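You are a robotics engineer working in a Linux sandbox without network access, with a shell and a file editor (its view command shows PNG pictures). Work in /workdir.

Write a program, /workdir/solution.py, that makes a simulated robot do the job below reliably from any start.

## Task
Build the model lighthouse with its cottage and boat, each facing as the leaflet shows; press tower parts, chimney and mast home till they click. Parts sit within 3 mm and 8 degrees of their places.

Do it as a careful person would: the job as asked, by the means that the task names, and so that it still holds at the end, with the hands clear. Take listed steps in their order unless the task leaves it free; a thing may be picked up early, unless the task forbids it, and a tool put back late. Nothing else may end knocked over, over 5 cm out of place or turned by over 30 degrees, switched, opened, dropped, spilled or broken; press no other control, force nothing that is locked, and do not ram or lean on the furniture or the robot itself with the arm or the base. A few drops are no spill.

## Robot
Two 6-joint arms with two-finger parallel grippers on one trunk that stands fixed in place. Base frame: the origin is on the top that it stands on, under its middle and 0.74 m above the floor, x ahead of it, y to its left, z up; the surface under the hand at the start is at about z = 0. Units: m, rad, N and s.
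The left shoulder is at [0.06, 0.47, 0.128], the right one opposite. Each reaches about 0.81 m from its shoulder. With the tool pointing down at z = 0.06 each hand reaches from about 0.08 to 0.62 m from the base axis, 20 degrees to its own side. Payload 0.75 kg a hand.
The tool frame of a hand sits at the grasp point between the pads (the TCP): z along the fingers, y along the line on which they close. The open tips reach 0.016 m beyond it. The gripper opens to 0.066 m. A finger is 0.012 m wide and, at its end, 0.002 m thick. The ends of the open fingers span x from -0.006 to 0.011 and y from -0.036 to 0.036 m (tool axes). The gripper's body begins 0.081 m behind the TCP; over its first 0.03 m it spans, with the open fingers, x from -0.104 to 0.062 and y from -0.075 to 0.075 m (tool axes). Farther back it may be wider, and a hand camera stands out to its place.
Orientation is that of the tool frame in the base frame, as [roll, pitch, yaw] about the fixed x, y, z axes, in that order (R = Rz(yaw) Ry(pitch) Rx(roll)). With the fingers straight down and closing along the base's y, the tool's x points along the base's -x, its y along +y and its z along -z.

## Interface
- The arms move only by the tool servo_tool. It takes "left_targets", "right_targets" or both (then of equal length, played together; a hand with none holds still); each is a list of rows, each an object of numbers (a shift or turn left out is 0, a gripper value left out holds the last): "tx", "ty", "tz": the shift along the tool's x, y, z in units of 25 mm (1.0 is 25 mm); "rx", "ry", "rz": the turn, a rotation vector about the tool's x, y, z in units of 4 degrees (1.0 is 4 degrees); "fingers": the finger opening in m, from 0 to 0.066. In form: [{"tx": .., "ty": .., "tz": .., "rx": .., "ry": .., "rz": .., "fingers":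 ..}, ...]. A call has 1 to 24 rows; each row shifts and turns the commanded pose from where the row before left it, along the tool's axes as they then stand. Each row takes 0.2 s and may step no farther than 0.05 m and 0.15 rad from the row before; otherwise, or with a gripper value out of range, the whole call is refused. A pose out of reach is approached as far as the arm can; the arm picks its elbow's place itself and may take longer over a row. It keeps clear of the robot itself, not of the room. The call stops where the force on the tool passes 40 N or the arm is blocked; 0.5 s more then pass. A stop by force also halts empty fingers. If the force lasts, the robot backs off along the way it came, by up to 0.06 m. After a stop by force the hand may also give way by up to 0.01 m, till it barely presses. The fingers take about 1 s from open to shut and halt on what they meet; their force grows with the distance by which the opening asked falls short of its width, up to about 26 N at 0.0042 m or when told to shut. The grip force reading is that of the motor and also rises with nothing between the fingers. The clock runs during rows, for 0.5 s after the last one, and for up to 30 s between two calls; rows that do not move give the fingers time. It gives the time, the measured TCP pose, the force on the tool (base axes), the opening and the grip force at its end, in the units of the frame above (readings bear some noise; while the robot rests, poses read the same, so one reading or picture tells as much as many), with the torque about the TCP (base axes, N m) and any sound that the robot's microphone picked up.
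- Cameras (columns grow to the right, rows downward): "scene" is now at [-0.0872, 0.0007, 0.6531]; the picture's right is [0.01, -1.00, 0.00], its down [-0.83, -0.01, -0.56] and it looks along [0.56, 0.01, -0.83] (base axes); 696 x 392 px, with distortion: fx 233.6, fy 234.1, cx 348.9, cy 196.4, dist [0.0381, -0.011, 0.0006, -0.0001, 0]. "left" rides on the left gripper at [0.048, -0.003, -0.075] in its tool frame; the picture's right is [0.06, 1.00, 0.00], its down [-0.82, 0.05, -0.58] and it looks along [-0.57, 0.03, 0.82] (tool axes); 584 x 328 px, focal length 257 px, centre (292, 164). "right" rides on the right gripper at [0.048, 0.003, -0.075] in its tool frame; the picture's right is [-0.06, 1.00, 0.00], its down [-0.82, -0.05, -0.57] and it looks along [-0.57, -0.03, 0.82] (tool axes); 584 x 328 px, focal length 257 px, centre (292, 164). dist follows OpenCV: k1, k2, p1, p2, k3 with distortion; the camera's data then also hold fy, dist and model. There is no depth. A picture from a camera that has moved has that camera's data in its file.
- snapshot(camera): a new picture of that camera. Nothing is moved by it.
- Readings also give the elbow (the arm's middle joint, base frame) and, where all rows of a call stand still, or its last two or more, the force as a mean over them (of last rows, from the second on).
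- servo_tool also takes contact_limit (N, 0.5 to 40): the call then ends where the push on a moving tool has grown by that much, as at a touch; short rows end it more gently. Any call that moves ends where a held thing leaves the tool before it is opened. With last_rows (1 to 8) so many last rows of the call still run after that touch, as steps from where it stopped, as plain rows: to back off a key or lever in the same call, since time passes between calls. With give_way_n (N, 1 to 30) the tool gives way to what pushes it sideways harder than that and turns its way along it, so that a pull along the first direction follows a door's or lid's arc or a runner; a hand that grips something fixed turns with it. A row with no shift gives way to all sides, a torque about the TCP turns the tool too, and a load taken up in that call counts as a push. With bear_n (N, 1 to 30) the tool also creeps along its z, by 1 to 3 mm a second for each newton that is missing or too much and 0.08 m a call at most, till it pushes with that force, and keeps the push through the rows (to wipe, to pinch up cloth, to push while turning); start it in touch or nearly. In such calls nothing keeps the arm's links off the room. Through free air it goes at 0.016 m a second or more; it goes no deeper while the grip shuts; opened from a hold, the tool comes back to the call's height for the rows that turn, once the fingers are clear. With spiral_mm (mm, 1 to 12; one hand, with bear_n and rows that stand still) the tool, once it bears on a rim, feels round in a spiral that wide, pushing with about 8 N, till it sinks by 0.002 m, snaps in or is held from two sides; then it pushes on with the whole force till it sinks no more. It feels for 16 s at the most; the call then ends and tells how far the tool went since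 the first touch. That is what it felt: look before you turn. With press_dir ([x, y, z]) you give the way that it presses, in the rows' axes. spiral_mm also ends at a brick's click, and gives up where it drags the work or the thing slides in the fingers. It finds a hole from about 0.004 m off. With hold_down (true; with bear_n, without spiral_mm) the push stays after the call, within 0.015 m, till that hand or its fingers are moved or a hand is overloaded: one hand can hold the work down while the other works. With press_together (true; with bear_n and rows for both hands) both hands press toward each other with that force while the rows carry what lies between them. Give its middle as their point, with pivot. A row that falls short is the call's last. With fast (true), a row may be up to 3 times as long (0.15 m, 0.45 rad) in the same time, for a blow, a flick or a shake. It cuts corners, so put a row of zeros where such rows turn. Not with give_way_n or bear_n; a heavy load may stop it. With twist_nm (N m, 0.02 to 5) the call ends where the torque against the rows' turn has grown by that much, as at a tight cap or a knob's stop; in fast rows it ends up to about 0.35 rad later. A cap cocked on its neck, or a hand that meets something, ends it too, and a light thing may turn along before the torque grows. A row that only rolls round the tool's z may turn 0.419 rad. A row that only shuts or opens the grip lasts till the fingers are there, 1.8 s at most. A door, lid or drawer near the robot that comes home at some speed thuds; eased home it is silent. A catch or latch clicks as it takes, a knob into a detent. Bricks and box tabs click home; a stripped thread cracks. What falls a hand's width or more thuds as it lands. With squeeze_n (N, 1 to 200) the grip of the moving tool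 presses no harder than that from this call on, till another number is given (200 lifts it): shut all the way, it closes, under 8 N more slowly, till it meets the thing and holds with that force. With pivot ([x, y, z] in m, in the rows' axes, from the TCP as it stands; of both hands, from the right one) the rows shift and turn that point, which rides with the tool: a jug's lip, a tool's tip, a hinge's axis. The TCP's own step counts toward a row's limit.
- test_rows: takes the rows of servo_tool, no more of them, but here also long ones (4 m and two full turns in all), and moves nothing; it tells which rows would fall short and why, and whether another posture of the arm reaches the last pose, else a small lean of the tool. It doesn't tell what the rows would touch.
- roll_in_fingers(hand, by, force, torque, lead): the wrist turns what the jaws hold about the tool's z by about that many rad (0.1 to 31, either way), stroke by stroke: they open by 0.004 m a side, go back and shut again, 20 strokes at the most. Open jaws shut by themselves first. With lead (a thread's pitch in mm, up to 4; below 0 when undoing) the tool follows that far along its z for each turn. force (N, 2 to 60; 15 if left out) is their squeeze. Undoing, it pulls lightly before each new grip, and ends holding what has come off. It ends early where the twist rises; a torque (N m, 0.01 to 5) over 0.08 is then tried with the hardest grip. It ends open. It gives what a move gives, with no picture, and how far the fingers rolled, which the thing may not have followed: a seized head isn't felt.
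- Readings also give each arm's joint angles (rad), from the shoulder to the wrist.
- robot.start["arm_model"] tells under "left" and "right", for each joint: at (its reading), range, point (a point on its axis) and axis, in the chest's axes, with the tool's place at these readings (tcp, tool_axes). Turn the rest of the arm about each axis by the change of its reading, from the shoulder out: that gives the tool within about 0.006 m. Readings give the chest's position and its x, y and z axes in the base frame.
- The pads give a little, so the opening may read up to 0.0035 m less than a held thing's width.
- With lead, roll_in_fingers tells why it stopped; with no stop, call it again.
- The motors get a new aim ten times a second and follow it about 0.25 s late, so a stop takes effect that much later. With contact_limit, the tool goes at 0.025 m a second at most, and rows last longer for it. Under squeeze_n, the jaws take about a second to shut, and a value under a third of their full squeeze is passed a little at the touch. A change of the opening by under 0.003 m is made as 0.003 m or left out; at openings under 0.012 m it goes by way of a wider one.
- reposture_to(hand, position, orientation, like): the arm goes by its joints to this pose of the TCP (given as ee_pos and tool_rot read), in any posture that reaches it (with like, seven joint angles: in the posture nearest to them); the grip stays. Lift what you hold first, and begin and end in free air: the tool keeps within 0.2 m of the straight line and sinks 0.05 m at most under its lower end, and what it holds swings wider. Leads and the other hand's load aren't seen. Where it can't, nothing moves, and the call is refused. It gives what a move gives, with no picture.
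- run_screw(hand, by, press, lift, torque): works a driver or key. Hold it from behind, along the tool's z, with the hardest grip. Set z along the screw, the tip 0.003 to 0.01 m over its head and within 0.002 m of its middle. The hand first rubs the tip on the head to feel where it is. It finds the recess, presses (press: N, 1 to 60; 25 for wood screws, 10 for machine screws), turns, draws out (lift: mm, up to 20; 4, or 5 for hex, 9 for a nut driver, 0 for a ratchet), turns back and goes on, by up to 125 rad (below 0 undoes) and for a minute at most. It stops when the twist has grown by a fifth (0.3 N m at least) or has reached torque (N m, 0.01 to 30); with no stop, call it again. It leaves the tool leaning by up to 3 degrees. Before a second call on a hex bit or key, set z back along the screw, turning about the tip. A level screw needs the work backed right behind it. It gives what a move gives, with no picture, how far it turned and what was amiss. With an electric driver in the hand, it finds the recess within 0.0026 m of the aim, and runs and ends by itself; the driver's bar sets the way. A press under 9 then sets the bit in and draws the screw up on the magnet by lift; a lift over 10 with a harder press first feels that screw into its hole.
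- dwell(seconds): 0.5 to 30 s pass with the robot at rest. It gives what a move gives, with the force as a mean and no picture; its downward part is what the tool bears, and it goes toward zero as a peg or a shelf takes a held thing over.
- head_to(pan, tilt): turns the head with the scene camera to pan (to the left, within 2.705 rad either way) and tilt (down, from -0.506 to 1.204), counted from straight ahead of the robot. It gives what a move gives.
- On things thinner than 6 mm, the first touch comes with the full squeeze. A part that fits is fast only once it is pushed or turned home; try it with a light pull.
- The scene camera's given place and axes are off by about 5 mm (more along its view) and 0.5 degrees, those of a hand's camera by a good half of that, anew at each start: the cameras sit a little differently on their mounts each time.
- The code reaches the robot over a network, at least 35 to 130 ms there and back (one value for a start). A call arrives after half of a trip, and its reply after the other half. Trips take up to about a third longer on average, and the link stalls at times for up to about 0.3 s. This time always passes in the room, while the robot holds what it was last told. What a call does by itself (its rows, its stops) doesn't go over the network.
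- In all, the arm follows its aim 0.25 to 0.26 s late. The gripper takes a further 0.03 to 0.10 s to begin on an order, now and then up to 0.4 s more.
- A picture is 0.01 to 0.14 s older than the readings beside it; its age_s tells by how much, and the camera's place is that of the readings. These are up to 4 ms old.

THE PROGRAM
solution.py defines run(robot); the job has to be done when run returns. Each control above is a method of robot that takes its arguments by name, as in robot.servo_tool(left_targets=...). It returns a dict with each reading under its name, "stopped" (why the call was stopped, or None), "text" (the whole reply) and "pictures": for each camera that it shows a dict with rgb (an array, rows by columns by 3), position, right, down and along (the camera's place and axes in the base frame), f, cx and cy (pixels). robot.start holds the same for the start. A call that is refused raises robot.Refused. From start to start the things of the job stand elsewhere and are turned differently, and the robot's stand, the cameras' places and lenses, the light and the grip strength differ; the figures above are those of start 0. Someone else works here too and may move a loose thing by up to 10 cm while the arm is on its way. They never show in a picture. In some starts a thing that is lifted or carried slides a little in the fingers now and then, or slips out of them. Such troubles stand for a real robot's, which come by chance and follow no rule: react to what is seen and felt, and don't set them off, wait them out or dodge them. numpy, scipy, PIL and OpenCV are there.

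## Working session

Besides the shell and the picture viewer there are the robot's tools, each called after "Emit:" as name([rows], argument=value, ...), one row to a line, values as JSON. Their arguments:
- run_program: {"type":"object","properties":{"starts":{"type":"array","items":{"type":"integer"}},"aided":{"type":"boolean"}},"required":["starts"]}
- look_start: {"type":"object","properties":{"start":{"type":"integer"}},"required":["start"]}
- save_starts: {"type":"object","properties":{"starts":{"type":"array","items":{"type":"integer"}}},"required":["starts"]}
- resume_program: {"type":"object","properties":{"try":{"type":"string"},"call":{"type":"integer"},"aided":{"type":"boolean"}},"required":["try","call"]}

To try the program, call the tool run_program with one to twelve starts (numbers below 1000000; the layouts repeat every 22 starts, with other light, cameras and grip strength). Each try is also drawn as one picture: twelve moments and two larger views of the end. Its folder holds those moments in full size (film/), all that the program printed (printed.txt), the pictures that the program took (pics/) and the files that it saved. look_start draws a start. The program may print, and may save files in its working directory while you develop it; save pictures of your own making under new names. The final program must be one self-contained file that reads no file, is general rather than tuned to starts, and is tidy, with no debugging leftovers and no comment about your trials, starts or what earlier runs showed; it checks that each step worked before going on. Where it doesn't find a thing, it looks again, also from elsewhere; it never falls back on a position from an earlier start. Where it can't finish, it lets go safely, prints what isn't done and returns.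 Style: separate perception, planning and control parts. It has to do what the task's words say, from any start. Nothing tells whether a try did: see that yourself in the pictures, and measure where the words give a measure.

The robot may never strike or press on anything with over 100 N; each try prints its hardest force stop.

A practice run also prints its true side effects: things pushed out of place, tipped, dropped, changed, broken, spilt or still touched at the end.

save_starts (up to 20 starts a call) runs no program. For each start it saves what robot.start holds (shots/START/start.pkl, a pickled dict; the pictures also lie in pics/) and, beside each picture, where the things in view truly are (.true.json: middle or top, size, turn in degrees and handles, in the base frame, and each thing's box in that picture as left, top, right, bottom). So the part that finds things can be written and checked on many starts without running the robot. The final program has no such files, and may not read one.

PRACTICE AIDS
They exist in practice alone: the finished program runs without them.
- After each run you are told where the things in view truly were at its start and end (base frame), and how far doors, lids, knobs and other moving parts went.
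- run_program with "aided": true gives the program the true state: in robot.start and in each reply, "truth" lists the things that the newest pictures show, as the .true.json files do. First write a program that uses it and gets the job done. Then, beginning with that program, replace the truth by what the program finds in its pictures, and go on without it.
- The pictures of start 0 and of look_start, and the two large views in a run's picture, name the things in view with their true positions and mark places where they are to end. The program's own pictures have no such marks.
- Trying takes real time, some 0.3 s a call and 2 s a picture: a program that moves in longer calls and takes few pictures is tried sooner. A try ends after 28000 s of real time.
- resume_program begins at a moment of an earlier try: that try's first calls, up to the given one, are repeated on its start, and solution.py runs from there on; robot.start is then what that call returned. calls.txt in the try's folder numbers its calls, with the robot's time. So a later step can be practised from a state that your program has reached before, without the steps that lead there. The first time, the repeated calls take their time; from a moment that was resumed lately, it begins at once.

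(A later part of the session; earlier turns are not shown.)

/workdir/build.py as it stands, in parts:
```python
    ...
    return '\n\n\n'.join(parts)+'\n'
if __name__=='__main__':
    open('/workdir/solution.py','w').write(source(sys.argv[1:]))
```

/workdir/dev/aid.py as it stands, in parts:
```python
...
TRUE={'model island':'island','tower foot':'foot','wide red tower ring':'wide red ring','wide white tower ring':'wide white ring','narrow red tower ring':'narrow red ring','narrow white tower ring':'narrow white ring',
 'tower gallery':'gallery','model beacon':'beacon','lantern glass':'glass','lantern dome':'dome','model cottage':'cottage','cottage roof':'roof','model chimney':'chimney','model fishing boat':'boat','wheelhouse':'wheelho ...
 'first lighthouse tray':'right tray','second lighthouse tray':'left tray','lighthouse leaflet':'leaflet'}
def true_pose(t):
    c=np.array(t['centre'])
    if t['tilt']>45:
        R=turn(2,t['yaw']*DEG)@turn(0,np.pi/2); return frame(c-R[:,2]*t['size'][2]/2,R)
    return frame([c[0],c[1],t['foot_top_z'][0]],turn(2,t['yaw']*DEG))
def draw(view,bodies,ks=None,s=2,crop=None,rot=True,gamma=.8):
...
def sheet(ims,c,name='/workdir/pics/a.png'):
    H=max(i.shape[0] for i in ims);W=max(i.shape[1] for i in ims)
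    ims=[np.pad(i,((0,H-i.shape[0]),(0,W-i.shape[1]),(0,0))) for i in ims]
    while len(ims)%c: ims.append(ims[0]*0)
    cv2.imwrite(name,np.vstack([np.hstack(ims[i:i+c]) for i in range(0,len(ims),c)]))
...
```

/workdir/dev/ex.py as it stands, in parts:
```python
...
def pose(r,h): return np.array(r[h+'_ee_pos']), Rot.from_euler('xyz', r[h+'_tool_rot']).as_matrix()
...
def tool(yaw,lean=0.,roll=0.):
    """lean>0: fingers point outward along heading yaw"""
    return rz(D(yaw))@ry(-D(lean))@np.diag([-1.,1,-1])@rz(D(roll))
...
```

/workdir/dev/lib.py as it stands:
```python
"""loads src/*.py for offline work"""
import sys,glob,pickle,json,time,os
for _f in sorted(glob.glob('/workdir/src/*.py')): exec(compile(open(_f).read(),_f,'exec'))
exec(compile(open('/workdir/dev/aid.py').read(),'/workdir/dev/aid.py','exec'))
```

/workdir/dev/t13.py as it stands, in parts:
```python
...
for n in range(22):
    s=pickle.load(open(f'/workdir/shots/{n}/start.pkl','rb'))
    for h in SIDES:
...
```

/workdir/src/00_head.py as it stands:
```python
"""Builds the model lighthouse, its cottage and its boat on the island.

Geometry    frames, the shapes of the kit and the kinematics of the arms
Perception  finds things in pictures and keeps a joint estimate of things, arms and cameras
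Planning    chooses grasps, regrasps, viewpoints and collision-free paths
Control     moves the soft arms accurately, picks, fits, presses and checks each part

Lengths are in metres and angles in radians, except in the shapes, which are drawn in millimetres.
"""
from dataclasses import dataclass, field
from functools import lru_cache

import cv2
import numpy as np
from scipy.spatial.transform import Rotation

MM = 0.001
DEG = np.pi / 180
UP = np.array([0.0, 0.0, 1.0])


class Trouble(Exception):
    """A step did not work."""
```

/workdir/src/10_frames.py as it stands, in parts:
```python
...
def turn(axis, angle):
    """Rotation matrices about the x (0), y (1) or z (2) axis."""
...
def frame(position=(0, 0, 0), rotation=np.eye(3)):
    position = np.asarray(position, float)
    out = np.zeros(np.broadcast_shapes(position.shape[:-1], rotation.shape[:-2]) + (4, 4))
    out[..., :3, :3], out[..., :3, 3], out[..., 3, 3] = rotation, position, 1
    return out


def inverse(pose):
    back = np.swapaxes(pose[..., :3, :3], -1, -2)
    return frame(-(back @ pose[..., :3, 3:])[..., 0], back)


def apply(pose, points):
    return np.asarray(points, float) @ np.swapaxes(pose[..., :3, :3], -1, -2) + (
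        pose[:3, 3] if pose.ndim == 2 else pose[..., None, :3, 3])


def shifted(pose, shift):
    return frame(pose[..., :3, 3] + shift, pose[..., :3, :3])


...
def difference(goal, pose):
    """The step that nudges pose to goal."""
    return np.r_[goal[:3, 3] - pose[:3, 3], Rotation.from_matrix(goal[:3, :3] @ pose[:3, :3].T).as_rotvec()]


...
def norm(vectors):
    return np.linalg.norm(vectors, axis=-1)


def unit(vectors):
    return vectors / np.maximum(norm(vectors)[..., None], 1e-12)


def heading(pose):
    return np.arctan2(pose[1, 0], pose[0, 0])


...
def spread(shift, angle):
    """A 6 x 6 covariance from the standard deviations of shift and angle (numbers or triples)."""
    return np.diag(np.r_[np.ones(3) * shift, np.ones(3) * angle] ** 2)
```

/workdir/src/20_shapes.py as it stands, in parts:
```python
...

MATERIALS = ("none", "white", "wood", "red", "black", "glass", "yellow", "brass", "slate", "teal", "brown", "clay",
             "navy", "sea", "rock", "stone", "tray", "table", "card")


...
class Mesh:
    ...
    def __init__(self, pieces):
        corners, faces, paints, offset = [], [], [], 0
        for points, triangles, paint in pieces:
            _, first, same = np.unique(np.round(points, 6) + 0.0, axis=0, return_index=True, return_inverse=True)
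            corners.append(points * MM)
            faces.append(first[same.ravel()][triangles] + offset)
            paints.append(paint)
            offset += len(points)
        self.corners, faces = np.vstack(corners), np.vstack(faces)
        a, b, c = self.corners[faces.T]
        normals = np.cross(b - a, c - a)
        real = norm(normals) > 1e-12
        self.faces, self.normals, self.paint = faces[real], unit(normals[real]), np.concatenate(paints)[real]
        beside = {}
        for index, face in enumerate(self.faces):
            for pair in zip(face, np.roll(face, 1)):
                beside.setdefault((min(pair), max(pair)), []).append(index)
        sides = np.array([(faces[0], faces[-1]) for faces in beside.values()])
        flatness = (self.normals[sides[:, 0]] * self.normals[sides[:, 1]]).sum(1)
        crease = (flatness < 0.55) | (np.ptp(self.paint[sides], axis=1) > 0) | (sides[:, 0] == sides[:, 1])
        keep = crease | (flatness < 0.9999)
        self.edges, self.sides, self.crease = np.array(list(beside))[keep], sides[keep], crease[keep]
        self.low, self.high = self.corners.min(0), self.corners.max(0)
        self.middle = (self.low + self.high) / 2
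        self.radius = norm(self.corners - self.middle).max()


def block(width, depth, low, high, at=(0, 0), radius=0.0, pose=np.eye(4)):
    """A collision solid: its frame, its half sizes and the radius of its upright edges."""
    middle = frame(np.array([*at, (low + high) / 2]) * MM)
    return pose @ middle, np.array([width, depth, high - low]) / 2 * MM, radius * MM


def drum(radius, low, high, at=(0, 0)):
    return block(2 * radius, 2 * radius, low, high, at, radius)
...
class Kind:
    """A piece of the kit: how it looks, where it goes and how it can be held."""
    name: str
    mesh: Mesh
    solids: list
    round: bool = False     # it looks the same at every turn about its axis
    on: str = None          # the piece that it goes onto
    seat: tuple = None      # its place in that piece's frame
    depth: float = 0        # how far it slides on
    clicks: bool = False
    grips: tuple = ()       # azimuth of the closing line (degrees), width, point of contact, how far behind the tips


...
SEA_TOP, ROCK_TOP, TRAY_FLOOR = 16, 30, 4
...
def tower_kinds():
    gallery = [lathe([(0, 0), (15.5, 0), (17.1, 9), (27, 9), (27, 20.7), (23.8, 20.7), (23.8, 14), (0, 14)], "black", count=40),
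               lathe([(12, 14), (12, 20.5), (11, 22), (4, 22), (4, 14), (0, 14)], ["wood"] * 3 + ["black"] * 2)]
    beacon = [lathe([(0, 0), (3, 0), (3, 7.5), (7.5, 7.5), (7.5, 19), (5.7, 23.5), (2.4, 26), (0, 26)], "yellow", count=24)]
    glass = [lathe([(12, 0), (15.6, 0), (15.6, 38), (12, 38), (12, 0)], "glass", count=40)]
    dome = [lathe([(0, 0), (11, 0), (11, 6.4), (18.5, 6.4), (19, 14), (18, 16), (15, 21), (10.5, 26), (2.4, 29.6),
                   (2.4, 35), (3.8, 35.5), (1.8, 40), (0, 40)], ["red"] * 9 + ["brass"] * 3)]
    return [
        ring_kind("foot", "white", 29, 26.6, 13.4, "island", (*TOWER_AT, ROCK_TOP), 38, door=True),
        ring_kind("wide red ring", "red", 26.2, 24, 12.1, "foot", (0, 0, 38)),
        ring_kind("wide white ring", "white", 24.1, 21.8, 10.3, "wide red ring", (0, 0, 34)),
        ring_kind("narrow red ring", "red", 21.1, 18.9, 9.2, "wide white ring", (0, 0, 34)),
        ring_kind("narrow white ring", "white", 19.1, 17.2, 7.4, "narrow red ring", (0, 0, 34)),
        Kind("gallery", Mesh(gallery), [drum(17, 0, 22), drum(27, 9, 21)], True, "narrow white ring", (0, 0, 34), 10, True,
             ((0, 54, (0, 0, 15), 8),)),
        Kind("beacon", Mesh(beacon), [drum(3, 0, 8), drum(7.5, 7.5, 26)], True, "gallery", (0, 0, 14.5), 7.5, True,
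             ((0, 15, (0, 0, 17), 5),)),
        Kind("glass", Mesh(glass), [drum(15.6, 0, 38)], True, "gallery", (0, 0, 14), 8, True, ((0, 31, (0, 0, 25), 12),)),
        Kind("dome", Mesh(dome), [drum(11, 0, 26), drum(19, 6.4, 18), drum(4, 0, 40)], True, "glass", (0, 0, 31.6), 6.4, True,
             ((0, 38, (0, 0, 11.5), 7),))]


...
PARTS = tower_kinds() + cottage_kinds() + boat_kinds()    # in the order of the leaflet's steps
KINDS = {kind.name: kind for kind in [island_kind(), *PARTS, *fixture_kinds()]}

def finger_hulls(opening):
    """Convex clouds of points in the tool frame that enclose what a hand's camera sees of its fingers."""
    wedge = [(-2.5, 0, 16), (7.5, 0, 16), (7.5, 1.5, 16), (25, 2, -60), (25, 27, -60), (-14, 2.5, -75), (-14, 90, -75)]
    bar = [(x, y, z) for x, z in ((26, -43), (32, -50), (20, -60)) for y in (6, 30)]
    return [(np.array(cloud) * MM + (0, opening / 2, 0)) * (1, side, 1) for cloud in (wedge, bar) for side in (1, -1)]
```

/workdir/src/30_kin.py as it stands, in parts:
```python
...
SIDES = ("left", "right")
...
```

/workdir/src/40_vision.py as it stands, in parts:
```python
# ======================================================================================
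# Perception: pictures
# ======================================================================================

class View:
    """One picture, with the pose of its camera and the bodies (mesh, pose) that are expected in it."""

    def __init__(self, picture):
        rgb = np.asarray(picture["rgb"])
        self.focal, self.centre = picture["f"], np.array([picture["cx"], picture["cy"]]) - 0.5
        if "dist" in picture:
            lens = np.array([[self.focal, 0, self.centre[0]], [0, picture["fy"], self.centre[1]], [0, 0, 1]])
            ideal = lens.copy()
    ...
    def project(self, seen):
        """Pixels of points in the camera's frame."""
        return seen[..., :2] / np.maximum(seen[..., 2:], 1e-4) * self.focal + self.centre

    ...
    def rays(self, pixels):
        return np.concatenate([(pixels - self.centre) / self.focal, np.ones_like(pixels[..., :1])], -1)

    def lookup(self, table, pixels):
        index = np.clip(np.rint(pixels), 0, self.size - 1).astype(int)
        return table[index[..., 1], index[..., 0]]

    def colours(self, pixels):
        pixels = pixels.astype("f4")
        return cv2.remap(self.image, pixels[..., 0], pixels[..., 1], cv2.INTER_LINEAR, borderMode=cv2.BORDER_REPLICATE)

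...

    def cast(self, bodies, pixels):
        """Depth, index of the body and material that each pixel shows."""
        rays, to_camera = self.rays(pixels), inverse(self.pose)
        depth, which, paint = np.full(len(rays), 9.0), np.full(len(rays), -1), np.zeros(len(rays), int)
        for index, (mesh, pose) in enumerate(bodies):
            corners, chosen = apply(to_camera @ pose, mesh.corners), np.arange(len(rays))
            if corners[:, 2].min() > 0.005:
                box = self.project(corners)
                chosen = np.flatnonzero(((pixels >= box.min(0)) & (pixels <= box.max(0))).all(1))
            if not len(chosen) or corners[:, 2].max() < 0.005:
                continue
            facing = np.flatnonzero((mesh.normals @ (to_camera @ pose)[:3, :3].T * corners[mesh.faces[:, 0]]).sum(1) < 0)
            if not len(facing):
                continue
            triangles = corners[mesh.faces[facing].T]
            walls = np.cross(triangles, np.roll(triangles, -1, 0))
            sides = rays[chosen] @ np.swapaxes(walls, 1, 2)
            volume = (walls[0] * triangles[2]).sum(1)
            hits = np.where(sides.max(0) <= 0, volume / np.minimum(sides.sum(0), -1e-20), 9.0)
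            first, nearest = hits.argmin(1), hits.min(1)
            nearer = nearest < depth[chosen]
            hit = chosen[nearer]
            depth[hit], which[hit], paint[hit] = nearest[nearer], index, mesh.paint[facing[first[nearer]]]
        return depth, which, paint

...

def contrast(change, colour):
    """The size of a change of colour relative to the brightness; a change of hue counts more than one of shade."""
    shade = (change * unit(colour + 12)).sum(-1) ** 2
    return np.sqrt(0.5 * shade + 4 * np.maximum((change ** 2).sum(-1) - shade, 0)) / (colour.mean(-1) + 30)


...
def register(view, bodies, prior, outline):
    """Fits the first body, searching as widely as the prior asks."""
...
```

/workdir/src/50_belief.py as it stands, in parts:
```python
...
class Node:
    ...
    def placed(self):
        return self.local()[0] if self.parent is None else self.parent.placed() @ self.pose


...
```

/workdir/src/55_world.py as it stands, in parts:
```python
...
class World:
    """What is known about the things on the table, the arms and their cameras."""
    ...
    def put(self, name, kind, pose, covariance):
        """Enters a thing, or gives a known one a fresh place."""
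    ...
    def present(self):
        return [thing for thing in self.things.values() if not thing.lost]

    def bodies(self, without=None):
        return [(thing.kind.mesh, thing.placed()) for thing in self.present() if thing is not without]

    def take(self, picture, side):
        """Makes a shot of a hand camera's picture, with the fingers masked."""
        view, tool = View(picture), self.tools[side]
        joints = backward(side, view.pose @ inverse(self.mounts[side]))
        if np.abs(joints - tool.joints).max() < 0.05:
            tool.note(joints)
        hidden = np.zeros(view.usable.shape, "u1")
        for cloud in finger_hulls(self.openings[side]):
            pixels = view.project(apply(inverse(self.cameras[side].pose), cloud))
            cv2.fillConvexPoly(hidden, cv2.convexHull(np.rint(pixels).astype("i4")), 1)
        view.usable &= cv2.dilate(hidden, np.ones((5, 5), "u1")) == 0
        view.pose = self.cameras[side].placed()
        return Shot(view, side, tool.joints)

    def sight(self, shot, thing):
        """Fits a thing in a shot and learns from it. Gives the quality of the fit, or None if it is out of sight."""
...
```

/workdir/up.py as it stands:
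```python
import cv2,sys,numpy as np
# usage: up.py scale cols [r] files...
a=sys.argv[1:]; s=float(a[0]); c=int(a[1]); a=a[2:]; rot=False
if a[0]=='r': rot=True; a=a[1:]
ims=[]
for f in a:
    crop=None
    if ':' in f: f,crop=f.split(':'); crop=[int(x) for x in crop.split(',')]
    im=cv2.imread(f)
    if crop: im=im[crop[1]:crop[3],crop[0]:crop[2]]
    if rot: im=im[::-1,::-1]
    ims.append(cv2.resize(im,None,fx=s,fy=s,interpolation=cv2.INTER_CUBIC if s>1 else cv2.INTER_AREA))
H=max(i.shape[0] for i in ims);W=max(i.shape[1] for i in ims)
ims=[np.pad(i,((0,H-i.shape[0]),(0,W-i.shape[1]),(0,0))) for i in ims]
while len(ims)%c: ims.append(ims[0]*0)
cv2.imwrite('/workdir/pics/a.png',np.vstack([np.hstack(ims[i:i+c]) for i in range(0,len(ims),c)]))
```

```bash
cd /workdir
cat > dev/pal.py <<'E'
from lib import *
def truths(n):
    T={}
    for f in glob.glob(f'/workdir/shots/{n}/pics/*.true.json'):
        for t in json.load(open(f))['things']:
            if t['name'] in TRUE: T[TRUE[t['name']]]=t
    return T
def load(n): return pickle.load(open(f'/workdir/shots/{n}/start.pkl','rb')),truths(n)
def seeded(s,T):
    w=World(s)
    for n,t in T.items(): w.put(n,KINDS[n],true_pose(t),spread((.5*MM,.5*MM,.3*MM),(.1*DEG,.1*DEG,.5*DEG)))
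    return w
def feat(c): l=np.log(c+8.); return np.stack([l[...,0]-l[...,1],l[...,2]-l[...,1],l.mean(-1)],-1)
def samples(v,B,extra=None):
    yy,xx=np.mgrid[:v.size[1],:v.size[0]]; px=np.c_[xx.ravel(),yy.ravel()].astype(float)
    paint=v.cast(B,px)[2].reshape(yy.shape).astype('u1')
    r=v.rays(px)@v.pose[:3,:3].T; g=(v.pose[:3,3]+r*(-v.pose[2,3]/np.minimum(r[:,2],-1e-3))[:,None]).reshape(*yy.shape,3)
    if extra:
        for m,f in extra.items(): paint[(paint==0)&f(g)]=MATERIALS.index(m)
    k=np.ones((3,3),'u1'); ok=(cv2.erode(paint,k)==cv2.dilate(paint,k))&v.usable
    return {MATERIALS[m]:v.image[ok&(paint==m)] for m in np.unique(paint[ok]) if m}
if __name__=='__main__':
    S={}
    for n in range(22):
        s,T=load(n); w=seeded(s,T)
        I=w.things['island'].placed(); G=np.mean([true_pose(T[k])[:2,3] for k in('narrow red ring',) if k in T] or [[9,9]],0)
        ex={'tray':lambda g:norm(g[...,:2]-G)<.1,'table':lambda g:(np.abs(apply(inverse(I),g.reshape(-1,3))[:,:2]).reshape(*g.shape[:2],2)<(.125,.095)).all(-1)}
        for h in SIDES:
            sh=w.take(s['pictures'][h],h); q=w.sight(sh,w.things['island'])
            if not q or q<.55: continue
            good=[t for t in w.present() if (w.sight(sh,t) or 0)>.5]
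            for m,c in samples(sh.view,w.bodies(),ex).items():
                if len(c)>6: S.setdefault(m,[]).append(c)
    for m,L in S.items():
        med=np.array([np.median(feat(c),0) for c in L]); sd=np.median([1.48*np.median(np.abs(feat(c)-np.median(feat(c),0)),0) for c in L],0)
        print('%-7s %2d'%(m,len(L)),np.median([np.median(c,0) for c in L],0).round(),'mean',np.median(med,0).round(2),'between',(1.48*np.median(np.abs(med-np.median(med,0)),0)).round(2),'within',sd.round(2))
E
cd dev && time python3 pal.py
```

```text
white   35 [144. 132. 120.] mean [ 0.07 -0.09  4.93] between [0.03 0.03 0.19] within [0.02 0.03 0.23]
wood    35 [171. 149. 124.] mean [ 0.14 -0.17  5.06] between [0.03 0.04 0.15] within [0.02 0.04 0.09]
yellow  26 [150. 115.  23.] mean [ 0.26 -1.17  4.39] between [0.04 0.23 0.47] within [0.03 0.41 0.25]
slate   15 [58. 53. 50.] mean [ 0.03 -0.02  4.12] between [0.08 0.05 0.26] within [0.02 0.02 0.16]
brown   22 [41. 27. 18.] mean [ 0.36 -0.28  3.59] between [0.03 0.06 0.19] within [0.09 0.13 0.29]
clay    23 [150.  71.  30.] mean [ 0.65 -0.69  4.31] between [0.08 0.25 0.31] within [0.06 0.21 0.23]
sea     35 [ 54.  95. 116.] mean [-0.49  0.18  4.51] between [0.08 0.03 0.17] within [0.1  0.03 0.18]
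rock    35 [117. 103.  85.] mean [ 0.12 -0.17  4.68] between [0.04 0.03 0.16] within [0.01 0.02 0.1 ]
stone   24 [152. 141. 123.] mean [ 0.08 -0.09  4.98] between [0.05 0.04 0.27] within [0.02 0.02 0.06]
table   35 [131.  92.  61.] mean [ 0.3  -0.37  4.58] between [0.04 0.05 0.22] within [0.02 0.04 0.17]
red     13 [127.  19.   6.] mean [ 1.48 -0.51  3.58] between [0.12 0.15 0.13] within [0.45 0.28 0.53]
black   12 [31. 30. 31.] mean [-0.    0.02  3.67] between [0.06 0.06 0.21] within [0.04 0.03 0.26]
glass   14 [144. 151. 150.] mean [-0.01 -0.01  5.05] between [0.04 0.03 0.12] within [0.01 0.01 0.05]
navy     6 [27. 30. 37.] mean [-0.07  0.18  3.65] between [0.23 0.11 0.4 ] within [0.09 0.08 0.08]
tray    28 [86. 89. 92.] mean [-0.03  0.03  4.57] between [0.05 0.04 0.22] within [0.02 0.01 0.11]
teal     5 [21. 53. 54.] mean [-1.01 -0.    3.69] between [0.52 0.04 0.25] within [0.3  0.02 0.16]
brass    2 [110.  75.  22.] mean [ 0.31 -1.04  4.2 ] between [0.02 0.24 0.14] within [0.05 0.26 0.18]
real	0m32.780s
user	0m38.813s
sys	0m1.685s
```

```bash
cd /workdir && python3 up.py 0.85 3 shots/{1,4,8,9,13,15,17,18,20}/pics/000_scene.png
```

```text
(no output)
```

View /workdir/pics/a.png

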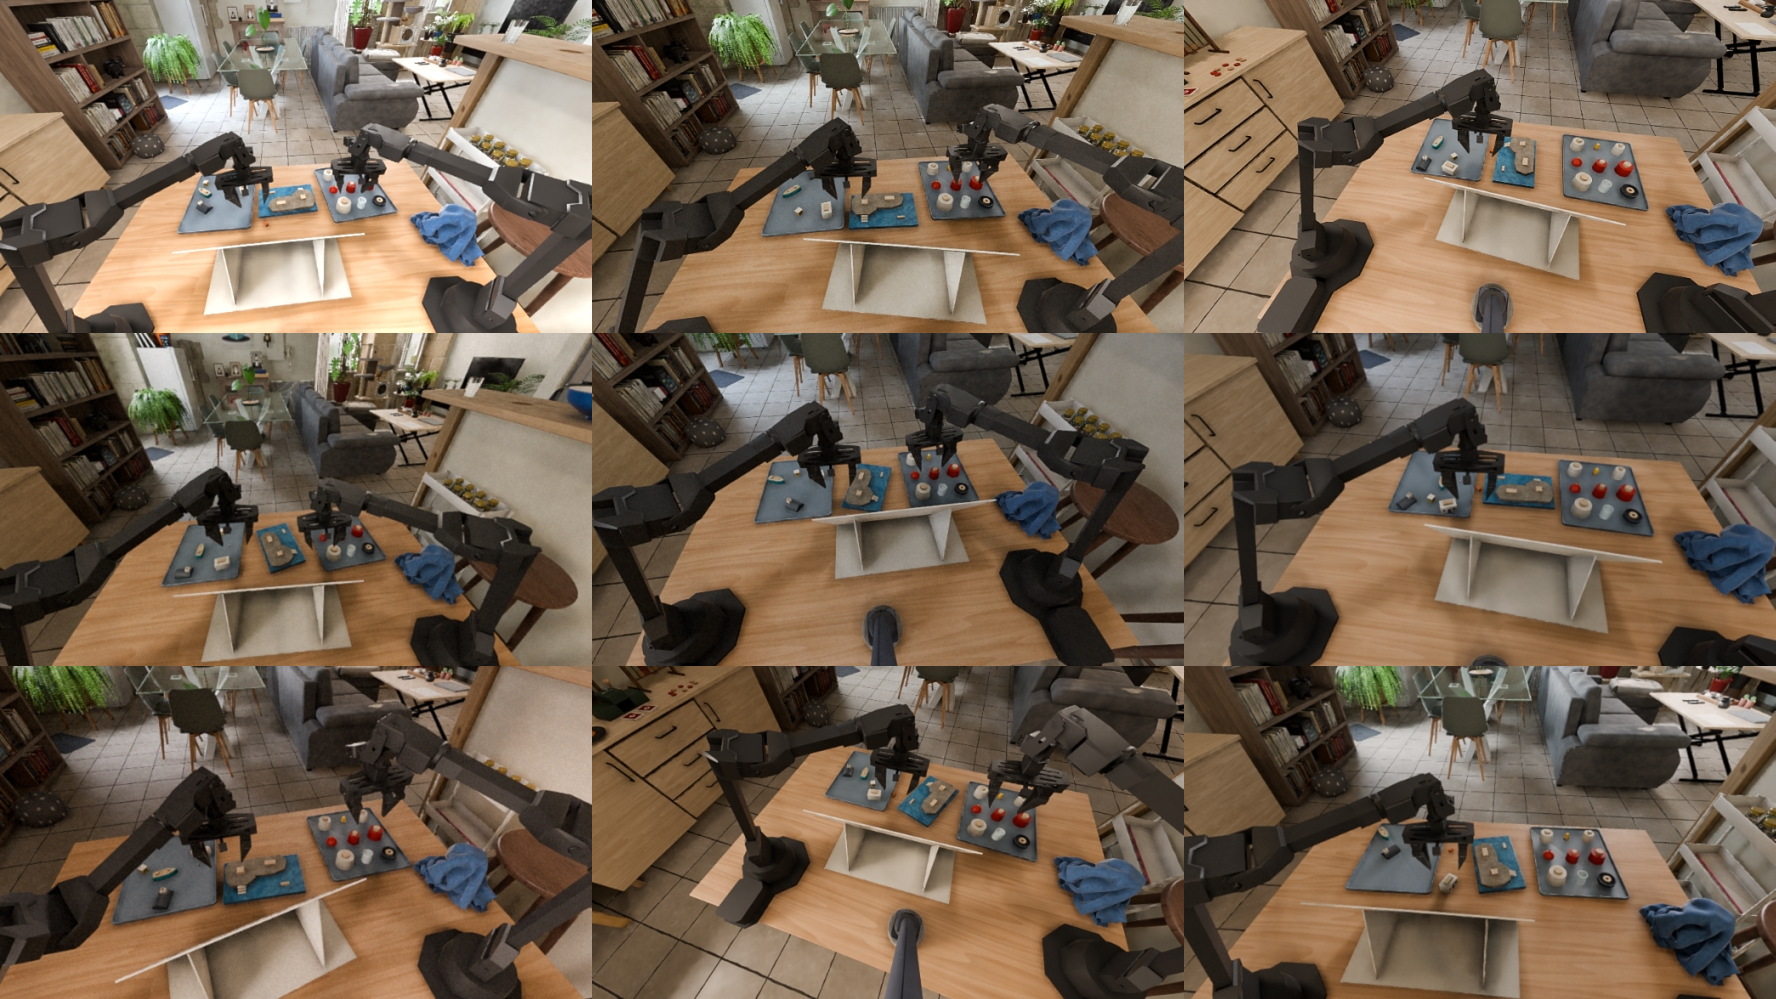

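```bash
cd /workdir && python3 - <<'E'
s=open('src/00_head.py').read()
s=s.replace("from scipy.spatial.transform import Rotation","from scipy.spatial import ConvexHull\nfrom scipy.spatial.transform import Rotation")
open('src/00_head.py','w').write(s)

s=open('src/20_shapes.py').read()
s=s.replace('''MATERIALS = ("none", "white", "wood", "red", "black", "glass", "yellow", "brass", "slate", "teal", "brown", "clay",
             "navy", "sea", "rock", "stone", "tray", "table", "card")
''','''PALETTE = {    # logarithms of red / green, blue / green and brightness: their means, then their deviations
    "none": (0, 0, 4.4, 0.7, 0.6, 0.9),
    "table": (0.30, -0.37, 4.58, 0.04, 0.06, 0.25), "tray": (-0.03, 0.03, 4.57, 0.035, 0.03, 0.22),
    "white": (0.08, -0.10, 4.93, 0.05, 0.06, 0.3), "wood": (0.15, -0.19, 5.0, 0.05, 0.07, 0.3),
    "red": (1.4, -0.5, 3.6, 0.5, 0.3, 0.55), "black": (0, 0.02, 3.6, 0.07, 0.07, 0.33),
    "glass": (0, -0.02, 5.05, 0.04, 0.05, 0.17), "yellow": (0.26, -1.2, 4.4, 0.07, 0.45, 0.45),
    "brass": (0.31, -1.0, 4.2, 0.1, 0.35, 0.4), "slate": (0.02, -0.01, 4.05, 0.06, 0.05, 0.3),
    "teal": (-0.8, 0, 3.8, 0.4, 0.06, 0.35), "brown": (0.36, -0.3, 3.6, 0.12, 0.15, 0.35),
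    "clay": (0.68, -0.75, 4.25, 0.12, 0.28, 0.38), "navy": (-0.07, 0.14, 3.6, 0.16, 0.13, 0.35),
    "sea": (-0.49, 0.18, 4.5, 0.14, 0.05, 0.25), "rock": (0.12, -0.17, 4.68, 0.035, 0.04, 0.2),
    "stone": (0.08, -0.09, 4.98, 0.04, 0.04, 0.2), "card": (0.07, -0.11, 4.75, 0.05, 0.07, 0.4)}
MATERIALS = tuple(PALETTE)
''')
s=s.replace("# azimuth of the closing line (degrees), width, point of contact, how far behind the tips","# azimuth of the lean (degrees), width, point of contact, how far behind the fingertips")
s=s.replace('''        self.faces, self.normals, self.paint = faces[real], unit(normals[real]), np.concatenate(paints)[real]
''','''        self.faces, self.normals, self.paint = faces[real], unit(normals[real]), np.concatenate(paints)[real]
        self.areas = norm(normals[real]) / 2
''')
s=s.replace('''        self.radius = norm(self.corners - self.middle).max()
''','''        self.radius = norm(self.corners - self.middle).max()
        self.hull = self.corners[ConvexHull(self.corners).vertices]

    def scatter(self, count):
        """Points spread evenly over the surface, with their normals and materials."""
        total = np.cumsum(self.areas)
        face = np.searchsorted(total, (np.arange(count) + 0.5) / count * total[-1])
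        shares = np.random.default_rng(0).dirichlet((1.5, 1.5, 1.5), count)
        return (self.corners[self.faces[face]] * shares[..., None]).sum(1), self.normals[face], self.paint[face]
''')
s=s.replace('''def finger_hulls(opening):''','''@lru_cache
def rests(kind):
    """The poses in which a piece can lie on level ground, upright first."""
    hull = ConvexHull(kind.mesh.hull)
    cones = kind.mesh.hull[hull.simplices] - kind.mesh.middle
    volumes = np.abs(np.linalg.det(cones))
    centre = kind.mesh.middle + volumes @ cones.sum(1) / 4 / volumes.sum()
    poses, downs = [frame((0, 0, 3 * MM * (kind.name == "beacon")))], [-UP]
    for *down, offset in hull.equations:
        down = np.array(down)
        foot = centre - (centre @ down + offset) * down
        if kind.mesh.radius < 0.05 and (hull.equations @ np.r_[foot, 1]).max() < 1e-7:
            down = np.array([np.hypot(*down[:2]), 0, down[2]]) if kind.round else down
            if (np.array(downs) @ down).max() < np.cos((12 if kind.round else 35) * DEG):
                rotation = turn(1, np.arccos(np.clip(-down[2], -1, 1))) @ turn(2, -np.arctan2(down[1], down[0]))
                downs.append(down)
                poses.append(frame(-UP * (kind.mesh.hull @ rotation[2]).min(), rotation))
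    return poses


def finger_hulls(opening):''')
open('src/20_shapes.py','w').write(s)

s=open('src/40_vision.py').read()
s=s.replace('''    def cast(self, bodies, pixels):''','''    def ground(self, pixels):
        """Where the rays of pixels meet the table's plane."""
        rays = self.rays(pixels) @ self.pose[:3, :3].T
        return self.pose[:3, 3] - rays * (self.pose[2, 3] / np.minimum(rays[..., 2:], -1e-3))

    def tones(self):
        """The picture in the palette's terms, balanced so that the table and the trays have their usual colours."""
        if "tones" not in self.maps:
            logs = np.log(self.image + 8)
            tones = np.stack([logs[..., 0] - logs[..., 1], logs[..., 2] - logs[..., 1], logs.mean(-1)], -1)
            pixels = np.mgrid[:self.size[0]:4, :self.size[1]:4].reshape(2, -1).T
            pixels = pixels[in_workspace(self.ground(pixels)) & self.lookup(self.usable, pixels)]
            offsets = np.vstack([self.lookup(tones, pixels) - PALETTE[name][:3] for name in ("table", "tray")])
            cast = np.zeros(3)
            for width in (2, 1.5, 1, 1):
                weights = np.exp(-0.5 * (((offsets - cast) / (0.05, 0.05, 0.3) / width) ** 2).sum(1))
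                cast = weights @ offsets / (weights.sum() + 5)
            self.maps["tones"] = (tones - cast).astype("f4")
        return self.maps["tones"]

    def likeness(self):
        """For each material and pixel, how much more the pixel looks like it than like the bare ground (0 to 1)."""
        if "likeness" not in self.maps:
            odds = np.array([likelihood(self.tones(), material) for material in range(len(MATERIALS))], "f4")
            ground = odds[:3].sum(0) - odds * (np.arange(len(odds)) < 3)[:, None, None]
            self.maps["likeness"] = (odds / (odds + ground + 1e-6)).astype("f2")
        return self.maps["likeness"]

    def cover(self, clouds, margin=0):
        """The pixels inside the convex hulls of clouds of points."""
        covered = np.zeros(self.usable.shape, "u1")
        for cloud in clouds:
            seen = apply(inverse(self.pose), cloud)
            if seen[:, 2].max() > 0.02:
                pixels = self.project(np.c_[seen[:, :2], np.maximum(seen[:, 2], 0.005)])
                cv2.fillConvexPoly(covered, cv2.convexHull(np.rint(pixels).astype("i4")), 1)
        return cv2.dilate(covered, np.ones((2 * margin + 1,) * 2, "u1")) > 0

    def cast(self, bodies, pixels):''')
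s=s.replace('''def contrast(change, colour):''','''def likelihood(tones, material):
    """How likely tones are for a material (an index, or one for each tone); the tails are heavy."""
    entry = np.array(list(PALETTE.values()), "f4")[material]
    distance = (((tones - entry[..., :3]) / entry[..., 3:]) ** 2).sum(-1)
    return (1 + distance / 8) ** -5.5 / entry[..., 3:].prod(-1)


def in_workspace(points):
    return (np.abs(points[..., :2] - WORKSPACE[0]) < WORKSPACE[1]).all(-1)


def contrast(change, colour):''')
s=s.replace('''class View:''','''WORKSPACE = np.array([(0.43, 0), (0.37, 0.62)])    # the middle and the half sizes of the ground that the arms work on


class View:''')
open('src/40_vision.py','w').write(s)

s=open('src/55_world.py').read()
s=s.replace('''        hidden = np.zeros(view.usable.shape, "u1")
        for cloud in finger_hulls(self.openings[side]):
            pixels = view.project(apply(inverse(self.cameras[side].pose), cloud))
            cv2.fillConvexPoly(hidden, cv2.convexHull(np.rint(pixels).astype("i4")), 1)
        view.usable &= cv2.dilate(hidden, np.ones((5, 5), "u1")) == 0
        view.pose = self.cameras[side].placed()
''','''        view.pose = self.cameras[side].placed()
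        view.usable &= ~view.cover([apply(tool.placed(), cloud) for cloud in finger_hulls(self.openings[side])], 2)
''')
s=s.replace('''    def bodies(self, without=None):''','''    def floor(self, points):
        """The height of the table or tray under points."""
        heights = np.zeros(len(points))
        for thing in self.present():
            if thing.kind.name == "tray":
                inside = np.abs(apply(inverse(thing.placed()), points)[:, :2]) < thing.kind.mesh.high[:2]
                heights[inside.all(1)] = TRAY_FLOOR * MM
        return heights

    def bodies(self, without=None):''')
open('src/55_world.py','w').write(s)
E
cat > src/58_search.py <<'E'
# ======================================================================================
# Perception: finding things whose place isn't known
# ======================================================================================

@dataclass(eq=False)
class Guess:
    kind: Kind
    pose: np.ndarray
    score: float


def resting_doubt(kind, pose, shift, angle):
    """The covariance of a pose on level ground."""
    spins = kind.round and abs(pose[2, 2]) > 0.99
    return spread((shift, shift, 0.4 * MM), (0.15 * DEG, 0.15 * DEG, 0.1 * DEG if spins else angle))


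def orientations(kind, rest, step):
    """A resting pose turned all round, with the piece's middle over the origin."""
    rest = shifted(rest, -apply(rest, kind.mesh.middle) * (1, 1, 0))
    count = 1 if kind.round and abs(rest[2, 2]) > 0.99 else round(360 / step)
    return frame(rotation=turn(2, np.arange(count) * 2 * np.pi / count)) @ rest


def paint_scores(views, masks, mesh, pose, places):
    """How well the colours agree with a body in this pose, shifted to each of the places."""
    points, normals, paint = mesh.scatter(70)
    points, normals = apply(pose, points), normals @ pose[:3, :3].T
    total, weight = np.zeros(len(places)), np.full(len(places), 3.0)
    for view, mask in zip(views, masks):
        seen = apply(inverse(view.pose), places)[:, None] + points @ view.pose[:3, :3]
        index = np.clip(np.rint(view.project(seen)), 0, view.size - 1).astype(int)
        shown = np.maximum(-(unit(seen) * (normals @ view.pose[:3, :3])).sum(-1), 0) * mask[index[..., 1], index[..., 0]]
        total += (shown * view.likeness()[paint, index[..., 1], index[..., 0]]).sum(1)
        weight += shown.sum(1)
    return total / weight


def colour_peaks(world, views, masks, kind, poses, allowed, count):
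    """The places on the ground where the colours suit a piece best."""
    mesh = kind.mesh
    step = np.clip(mesh.radius / 9, 2.5 * MM, 20 * MM)
    (x, y), (depth, width) = WORKSPACE
    places = np.mgrid[x - depth:x + depth:step, y - width:y + width:step, 0:1].reshape(3, -1).T
    places = places[allowed(places)]
    places[:, 2] = world.floor(places) * (kind in PARTS)
    if mesh.radius < 0.05:
        main = np.bincount(mesh.paint, mesh.areas).argmax()
        hint = np.zeros(len(places))
        for view, mask in zip(views, masks):
            hint += view.lookup(view.likeness()[main] * mask, view.pixels(places + apply(poses[0], mesh.middle)))
        order = np.argsort(-hint)[:2500]
        places = places[order[hint[order] > 0.3]]
    if not len(places):
        return []
    scores, peaks = np.array([paint_scores(views, masks, mesh, pose, places) for pose in poses]), []
    while len(peaks) < count and scores.max() > 0.2:
        best = scores.max(0).argmax()
        near = norm(places - places[best]) < 0.7 * mesh.radius + 4 * MM
        local = np.where(near, scores, 0)
        turns = [turn for turn in np.argsort(-local.max(1))[:8] if local[turn].max() > 0.75 * local.max()]
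        peaks.append([shifted(poses[turn], places[local[turn].argmax()]) for turn in turns])
        scores[:, near] = 0
    return peaks


def interior(view, bodies, count=300):
    """A grid of the usable pixels that show the first body, with their materials and the area that each stands for."""
    box = view.pixels(apply(bodies[0][1], bodies[0][0].hull))
    low, high = np.clip(box.min(0), 0, view.size), np.clip(box.max(0), 0, view.size)
    step = max(np.sqrt(np.prod(high - low) / count), 1)
    pixels = np.mgrid[low[0]:high[0]:step, low[1]:high[1]:step].reshape(2, -1).T
    pixels = pixels[view.lookup(view.usable, pixels)]
    _, which, paint = view.cast(bodies, pixels)
    return pixels[which == 0], paint[which == 0], step ** 2


def colour_match(view, bodies):
    pixels, paint, _ = interior(view, bodies)
    index = np.clip(np.rint(pixels), 0, view.size - 1).astype(int)
    return view.likeness()[paint, index[:, 1], index[:, 0]].astype(float).sum() / (len(paint) + 1)


def appraise(world, views, kind, poses, slack):
    """Fits a piece from rough poses at one place, and judges it by edges and colours in all views."""
    others, mesh = world.bodies(), kind.mesh
    outlines = [(view, view.outline([(mesh, poses[0])] + others)) for view in views]
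    weights = {view: outline.share ** 2 * np.sqrt(len(outline.points) * outline.gap)
               for view, outline in outlines if outline is not None and outline.share > 0.25}
    ranked = sorted(weights, key=weights.get, reverse=True)[:3]
    guesses = [Guess(kind, pose, 0.0) for pose in poses]
    for rank, view in enumerate(ranked):
        for guess in guesses:
            bodies = [(mesh, guess.pose)] + others
            outline = view.outline(bodies)
            doubt = resting_doubt(kind, guess.pose, *((slack, 3 * DEG) if rank else (slack + mesh.radius / 10, 9 * DEG)))
            fit = None if outline is None else register(view, bodies, doubt, outline)
            if fit is not None:
                merit = fit.quality * np.sqrt(colour_match(view, [(mesh, fit.pose)] + others))
                guess.score += merit * weights[view] / sum(weights[view] for view in ranked)
                guess.pose = guess.pose if rank else fit.pose
        guesses = sorted(guesses, key=lambda guess: -guess.score)[:3]
    return guesses[0]


def guess_places(world, views, kind, resting, allowed, count=3, slack=2 * MM):
    """The best few explanations of the views by a piece in one of these resting poses."""
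    known = [apply(thing.placed(), thing.kind.mesh.hull) for thing in world.present() if thing.kind.name != "tray"]
    masks = [view.usable & ~view.cover(known) for view in views]
    return [appraise(world, views, kind, poses, slack) for rest in resting
            for poses in colour_peaks(world, views, masks, kind, orientations(kind, rest, 20), allowed, count)]
E
cat > dev/t15.py <<'E'
from pal import *
for k in PARTS: print(k.name,[(round(np.degrees(np.arccos(p[2,2]))),round(p[2,3]*1e3,1)) for p in rests(k)])
ims=[]
for n in map(int,sys.argv[1:]):
    s,T=load(n); w=World(s); v=View(s['pictures']['scene']); t=time.time(); out=[]
    for name,c in(('leaflet',1),('island',2),('tray',2)):
        G=sorted(guess_places(w,[v],KINDS[name],[np.eye(4)],lambda p:p[:,0]<9,c+1),key=lambda g:-g.score)
        out.append((name,[(round(g.score,2),*g.pose[:2,3].round(3),round(np.degrees(heading(g.pose)))) for g in G]))
        for i,g in enumerate(G[:2 if name=='tray' else 1]): w.put(name+str(i),g.kind,g.pose,spread(MM,DEG))
    print(n,'%.1fs'%(time.time()-t),str(out).replace('np.float64',''),six(difference(w.things['island0'].pose,true_pose(T['island']))))
    ims.append(draw(v,w.bodies(),s=1.5,crop=(140,110,400,282),rot=False))
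sheet(ims,3)
E
cd dev && python3 t15.py 0 1 4 8 9 13 15 17 18
```

```text
foot [(0, np.float64(0.0)), (145, np.float64(46.3)), (94, np.float64(28.9)), (145, np.float64(46.3)), (145, np.float64(46.3)), (94, np.float64(28.9)), (145, np.float64(46.3)), (145, np.float64(46.3)), (94, np.float64(28.9)), (94, np.float64(28.9)), (94, np.float64(28.9)), (94, np.float64(28.9)), (94, np.float64(28.9)), (94, np.float64(28.9)), (180, np.float64(48.0))]
wide red ring [(0, np.float64(0.0)), (142, np.float64(41.6)), (94, np.float64(26.1)), (180, np.float64(44.0))]
wide white ring [(0, np.float64(0.0)), (141, np.float64(40.2)), (94, np.float64(24.0)), (180, np.float64(44.0))]
narrow red ring [(0, np.float64(0.0)), (137, np.float64(37.7)), (94, np.float64(21.1)), (180, np.float64(44.0))]
narrow white ring [(0, np.float64(0.0)), (137, np.float64(36.6)), (93, np.float64(19.1)), (180, np.float64(44.0))]
gallery [(0, np.float64(0.0)), (90, np.float64(27.0)), (180, np.float64(22.0))]
beacon [(0, np.float64(3.0)), (90, np.float64(7.5)), (180, np.float64(26.0))]
glass [(0, np.float64(0.0)), (90, np.float64(15.6)), (180, np.float64(38.0))]
dome [(0, np.float64(0.0)), (125, np.float64(24.3)), (86, np.float64(18.0)), (41, np.float64(7.2)), (180, np.float64(40.0))]
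cottage [(0, np.float64(0.0)), (90, np.float64(26.0)), (90, np.float64(17.0)), (90, np.float64(26.0)), (144, np.float64(32.2)), (180, np.float64(35.0)), (144, np.float64(32.2)), (90, np.float64(17.1))]
roof [(0, np.float64(0.0)), (110, np.float64(33.1)), (121, np.float64(21.5)), (141, np.float64(25.9)), (90, np.float64(28.0))]
chimney [(0, np.float64(0.0)), (90, np.float64(6.3)), (180, np.float64(16.0))]
boat [(0, np.float64(0.0)), (143, np.float64(22.4)), (176, np.float64(26.2)), (143, np.float64(22.4)), (90, np.float64(36.0)), (90, np.float64(14.0)), (90, np.float64(14.0))]
wheelhouse [(0, np.float64(0.0)), (86, np.float64(9.0)), (86, np.float64(9.0)), (86, np.float64(9.0)), (86, np.float64(9.0)), (180, np.float64(20.0))]
mast [(0, np.float64(0.0)), (94, np.float64(7.0)), (180, np.float64(64.0))]
0 4.5s [('leaflet', [((0.65), (0.235), (-0.128), 95), ((0.47), (0.85), (-0.227), -91)]), ('island', [((0.76), (0.526), (-0.025), 91), ((0.18), (0.347), (-0.632), 108), ((0.18), (0.435), (0.041), 145)]), ('tray', [((0.53), (0.524), (0.258), 89), ((0.51), (0.541), (-0.319), -89), ((0.49), (0.54), (-0.319), 91)])] [6.0 -15.1 -0.0 | -0.0 0.0 0.8]
1 4.1s [('leaflet', [((0.52), (0.844), (-0.233), -90), ((0.48), (0.843), (-0.058), -90)]), ('island', [((0.64), (0.51), (-0.011), 94), ((0.23), (0.328), (-0.613), 95), ((0.21), (0.429), (-0.674), -172)]), ('tray', [((0.48), (0.55), (-0.301), 97), ((0.48), (0.537), (0.261), -90), ((0.41), (0.513), (0.234), -180)])] [3.9 -13.1 -0.1 | -0.0 0.1 0.0]
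4 6.2s [('leaflet', [((0.74), (0.211), (-0.084), 79), ((0.43), (0.85), (-0.363), -91)]), ('island', [((0.76), (0.458), (-0.047), -93), ((0.23), (0.455), (-0.095), -95), ((0.13), (0.368), (0.003), 9)]), ('tray', [((0.47), (0.543), (-0.357), -92), ((0.43), (0.545), (0.229), 90), ((0.37), (0.52), (0.205), -1)])] [11.7 -0.5 -0.0 | 0.0 0.0 -0.0]
8 4.2s [('leaflet', [((0.48), (0.837), (-0.382), -90), ((0.43), (0.837), (-0.466), -90)]), ('island', [((0.66), (0.506), (-0.03), 179), ((0.27), (0.455), (-0.029), 177), ((0.19), (0.321), (-0.65), 96)]), ('tray', [((0.57), (0.515), (-0.34), -93), ((0.48), (0.535), (0.223), -90), ((0.27), (0.645), (-0.346), 88)])] [2.2 -2.7 -0.1 | 0.0 0.0 0.0]
9 6.0s [('leaflet', [((0.48), (0.127), (0.046), -93), ((0.38), (0.653), (-0.708), -127)]), ('island', [((0.66), (0.528), (-0.015), 15), ((0.21), (0.617), (0.01), 16), ((0.2), (0.351), (-0.588), -56)]), ('tray', [((0.54), (0.544), (0.275), -91), ((0.54), (0.544), (0.276), 89), ((0.18), (0.32), (0.251), 102)])] [12.0 2.9 -0.1 | -0.0 0.1 0.7]
13 4.5s [('leaflet', [((0.71), (0.247), (-0.091), 90), ((0.33), (0.852), (-0.18), 91)]), ('island', [((0.72), (0.51), (-0.006), -18), ((0.26), (0.427), (0.021), -18), ((0.2), (0.271), (0.045), 0)]), ('tray', [((0.5), (0.539), (0.271), 90), ((0.5), (0.531), (-0.29), 90), ((0.41), (0.505), (-0.29), -90)])] [6.8 -7.2 -0.0 | 0.0 0.0 -0.5]
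15 6.3s [('leaflet', [((0.75), (0.239), (-0.067), 85), ((0.43), (0.882), (-0.442), -90)]), ('island', [((0.61), (0.567), (-0.06), 90), ((0.31), (0.567), (-0.026), 90), ((0.16), (0.38), (-0.636), -56)]), ('tray', [((0.43), (0.577), (0.228), -90), ((0.32), (0.601), (-0.312), 176), ((0.32), (0.495), (-0.331), 86)])] [-3.2 0.3 -0.1 | 0.0 0.1 0.3]
17 7.2s [('leaflet', [((0.62), (0.842), (-0.238), -90), ((0.57), (0.205), (0.001), 101)]), ('island', [((0.69), (0.442), (-0.033), -93), ((0.2), (0.325), (-0.652), -74), ((0.14), (0.433), (-0.161), -95)]), ('tray', [((0.54), (0.53), (-0.37), 91), ((0.34), (0.507), (0.179), 1), ((0.24), (0.532), (0.133), 83)])] [1.8 12.6 -0.1 | 0.0 0.1 0.4]
18 4.4s [('leaflet', [((0.68), (0.205), (0.108), 92), ((0.29), (0.845), (-0.245), 86)]), ('island', [((0.75), (0.518), (0.044), 159), ((0.19), (0.339), (-0.555), 140), ((0.16), (0.22), (-0.594), 68)]), ('tray', [((0.46), (0.552), (0.334), 89), ((0.41), (0.509), (-0.233), 88), ((0.35), (0.465), (0.334), 91)])] [11.4 4.6 -0.0 | -0.0 0.0 -0.1]
```

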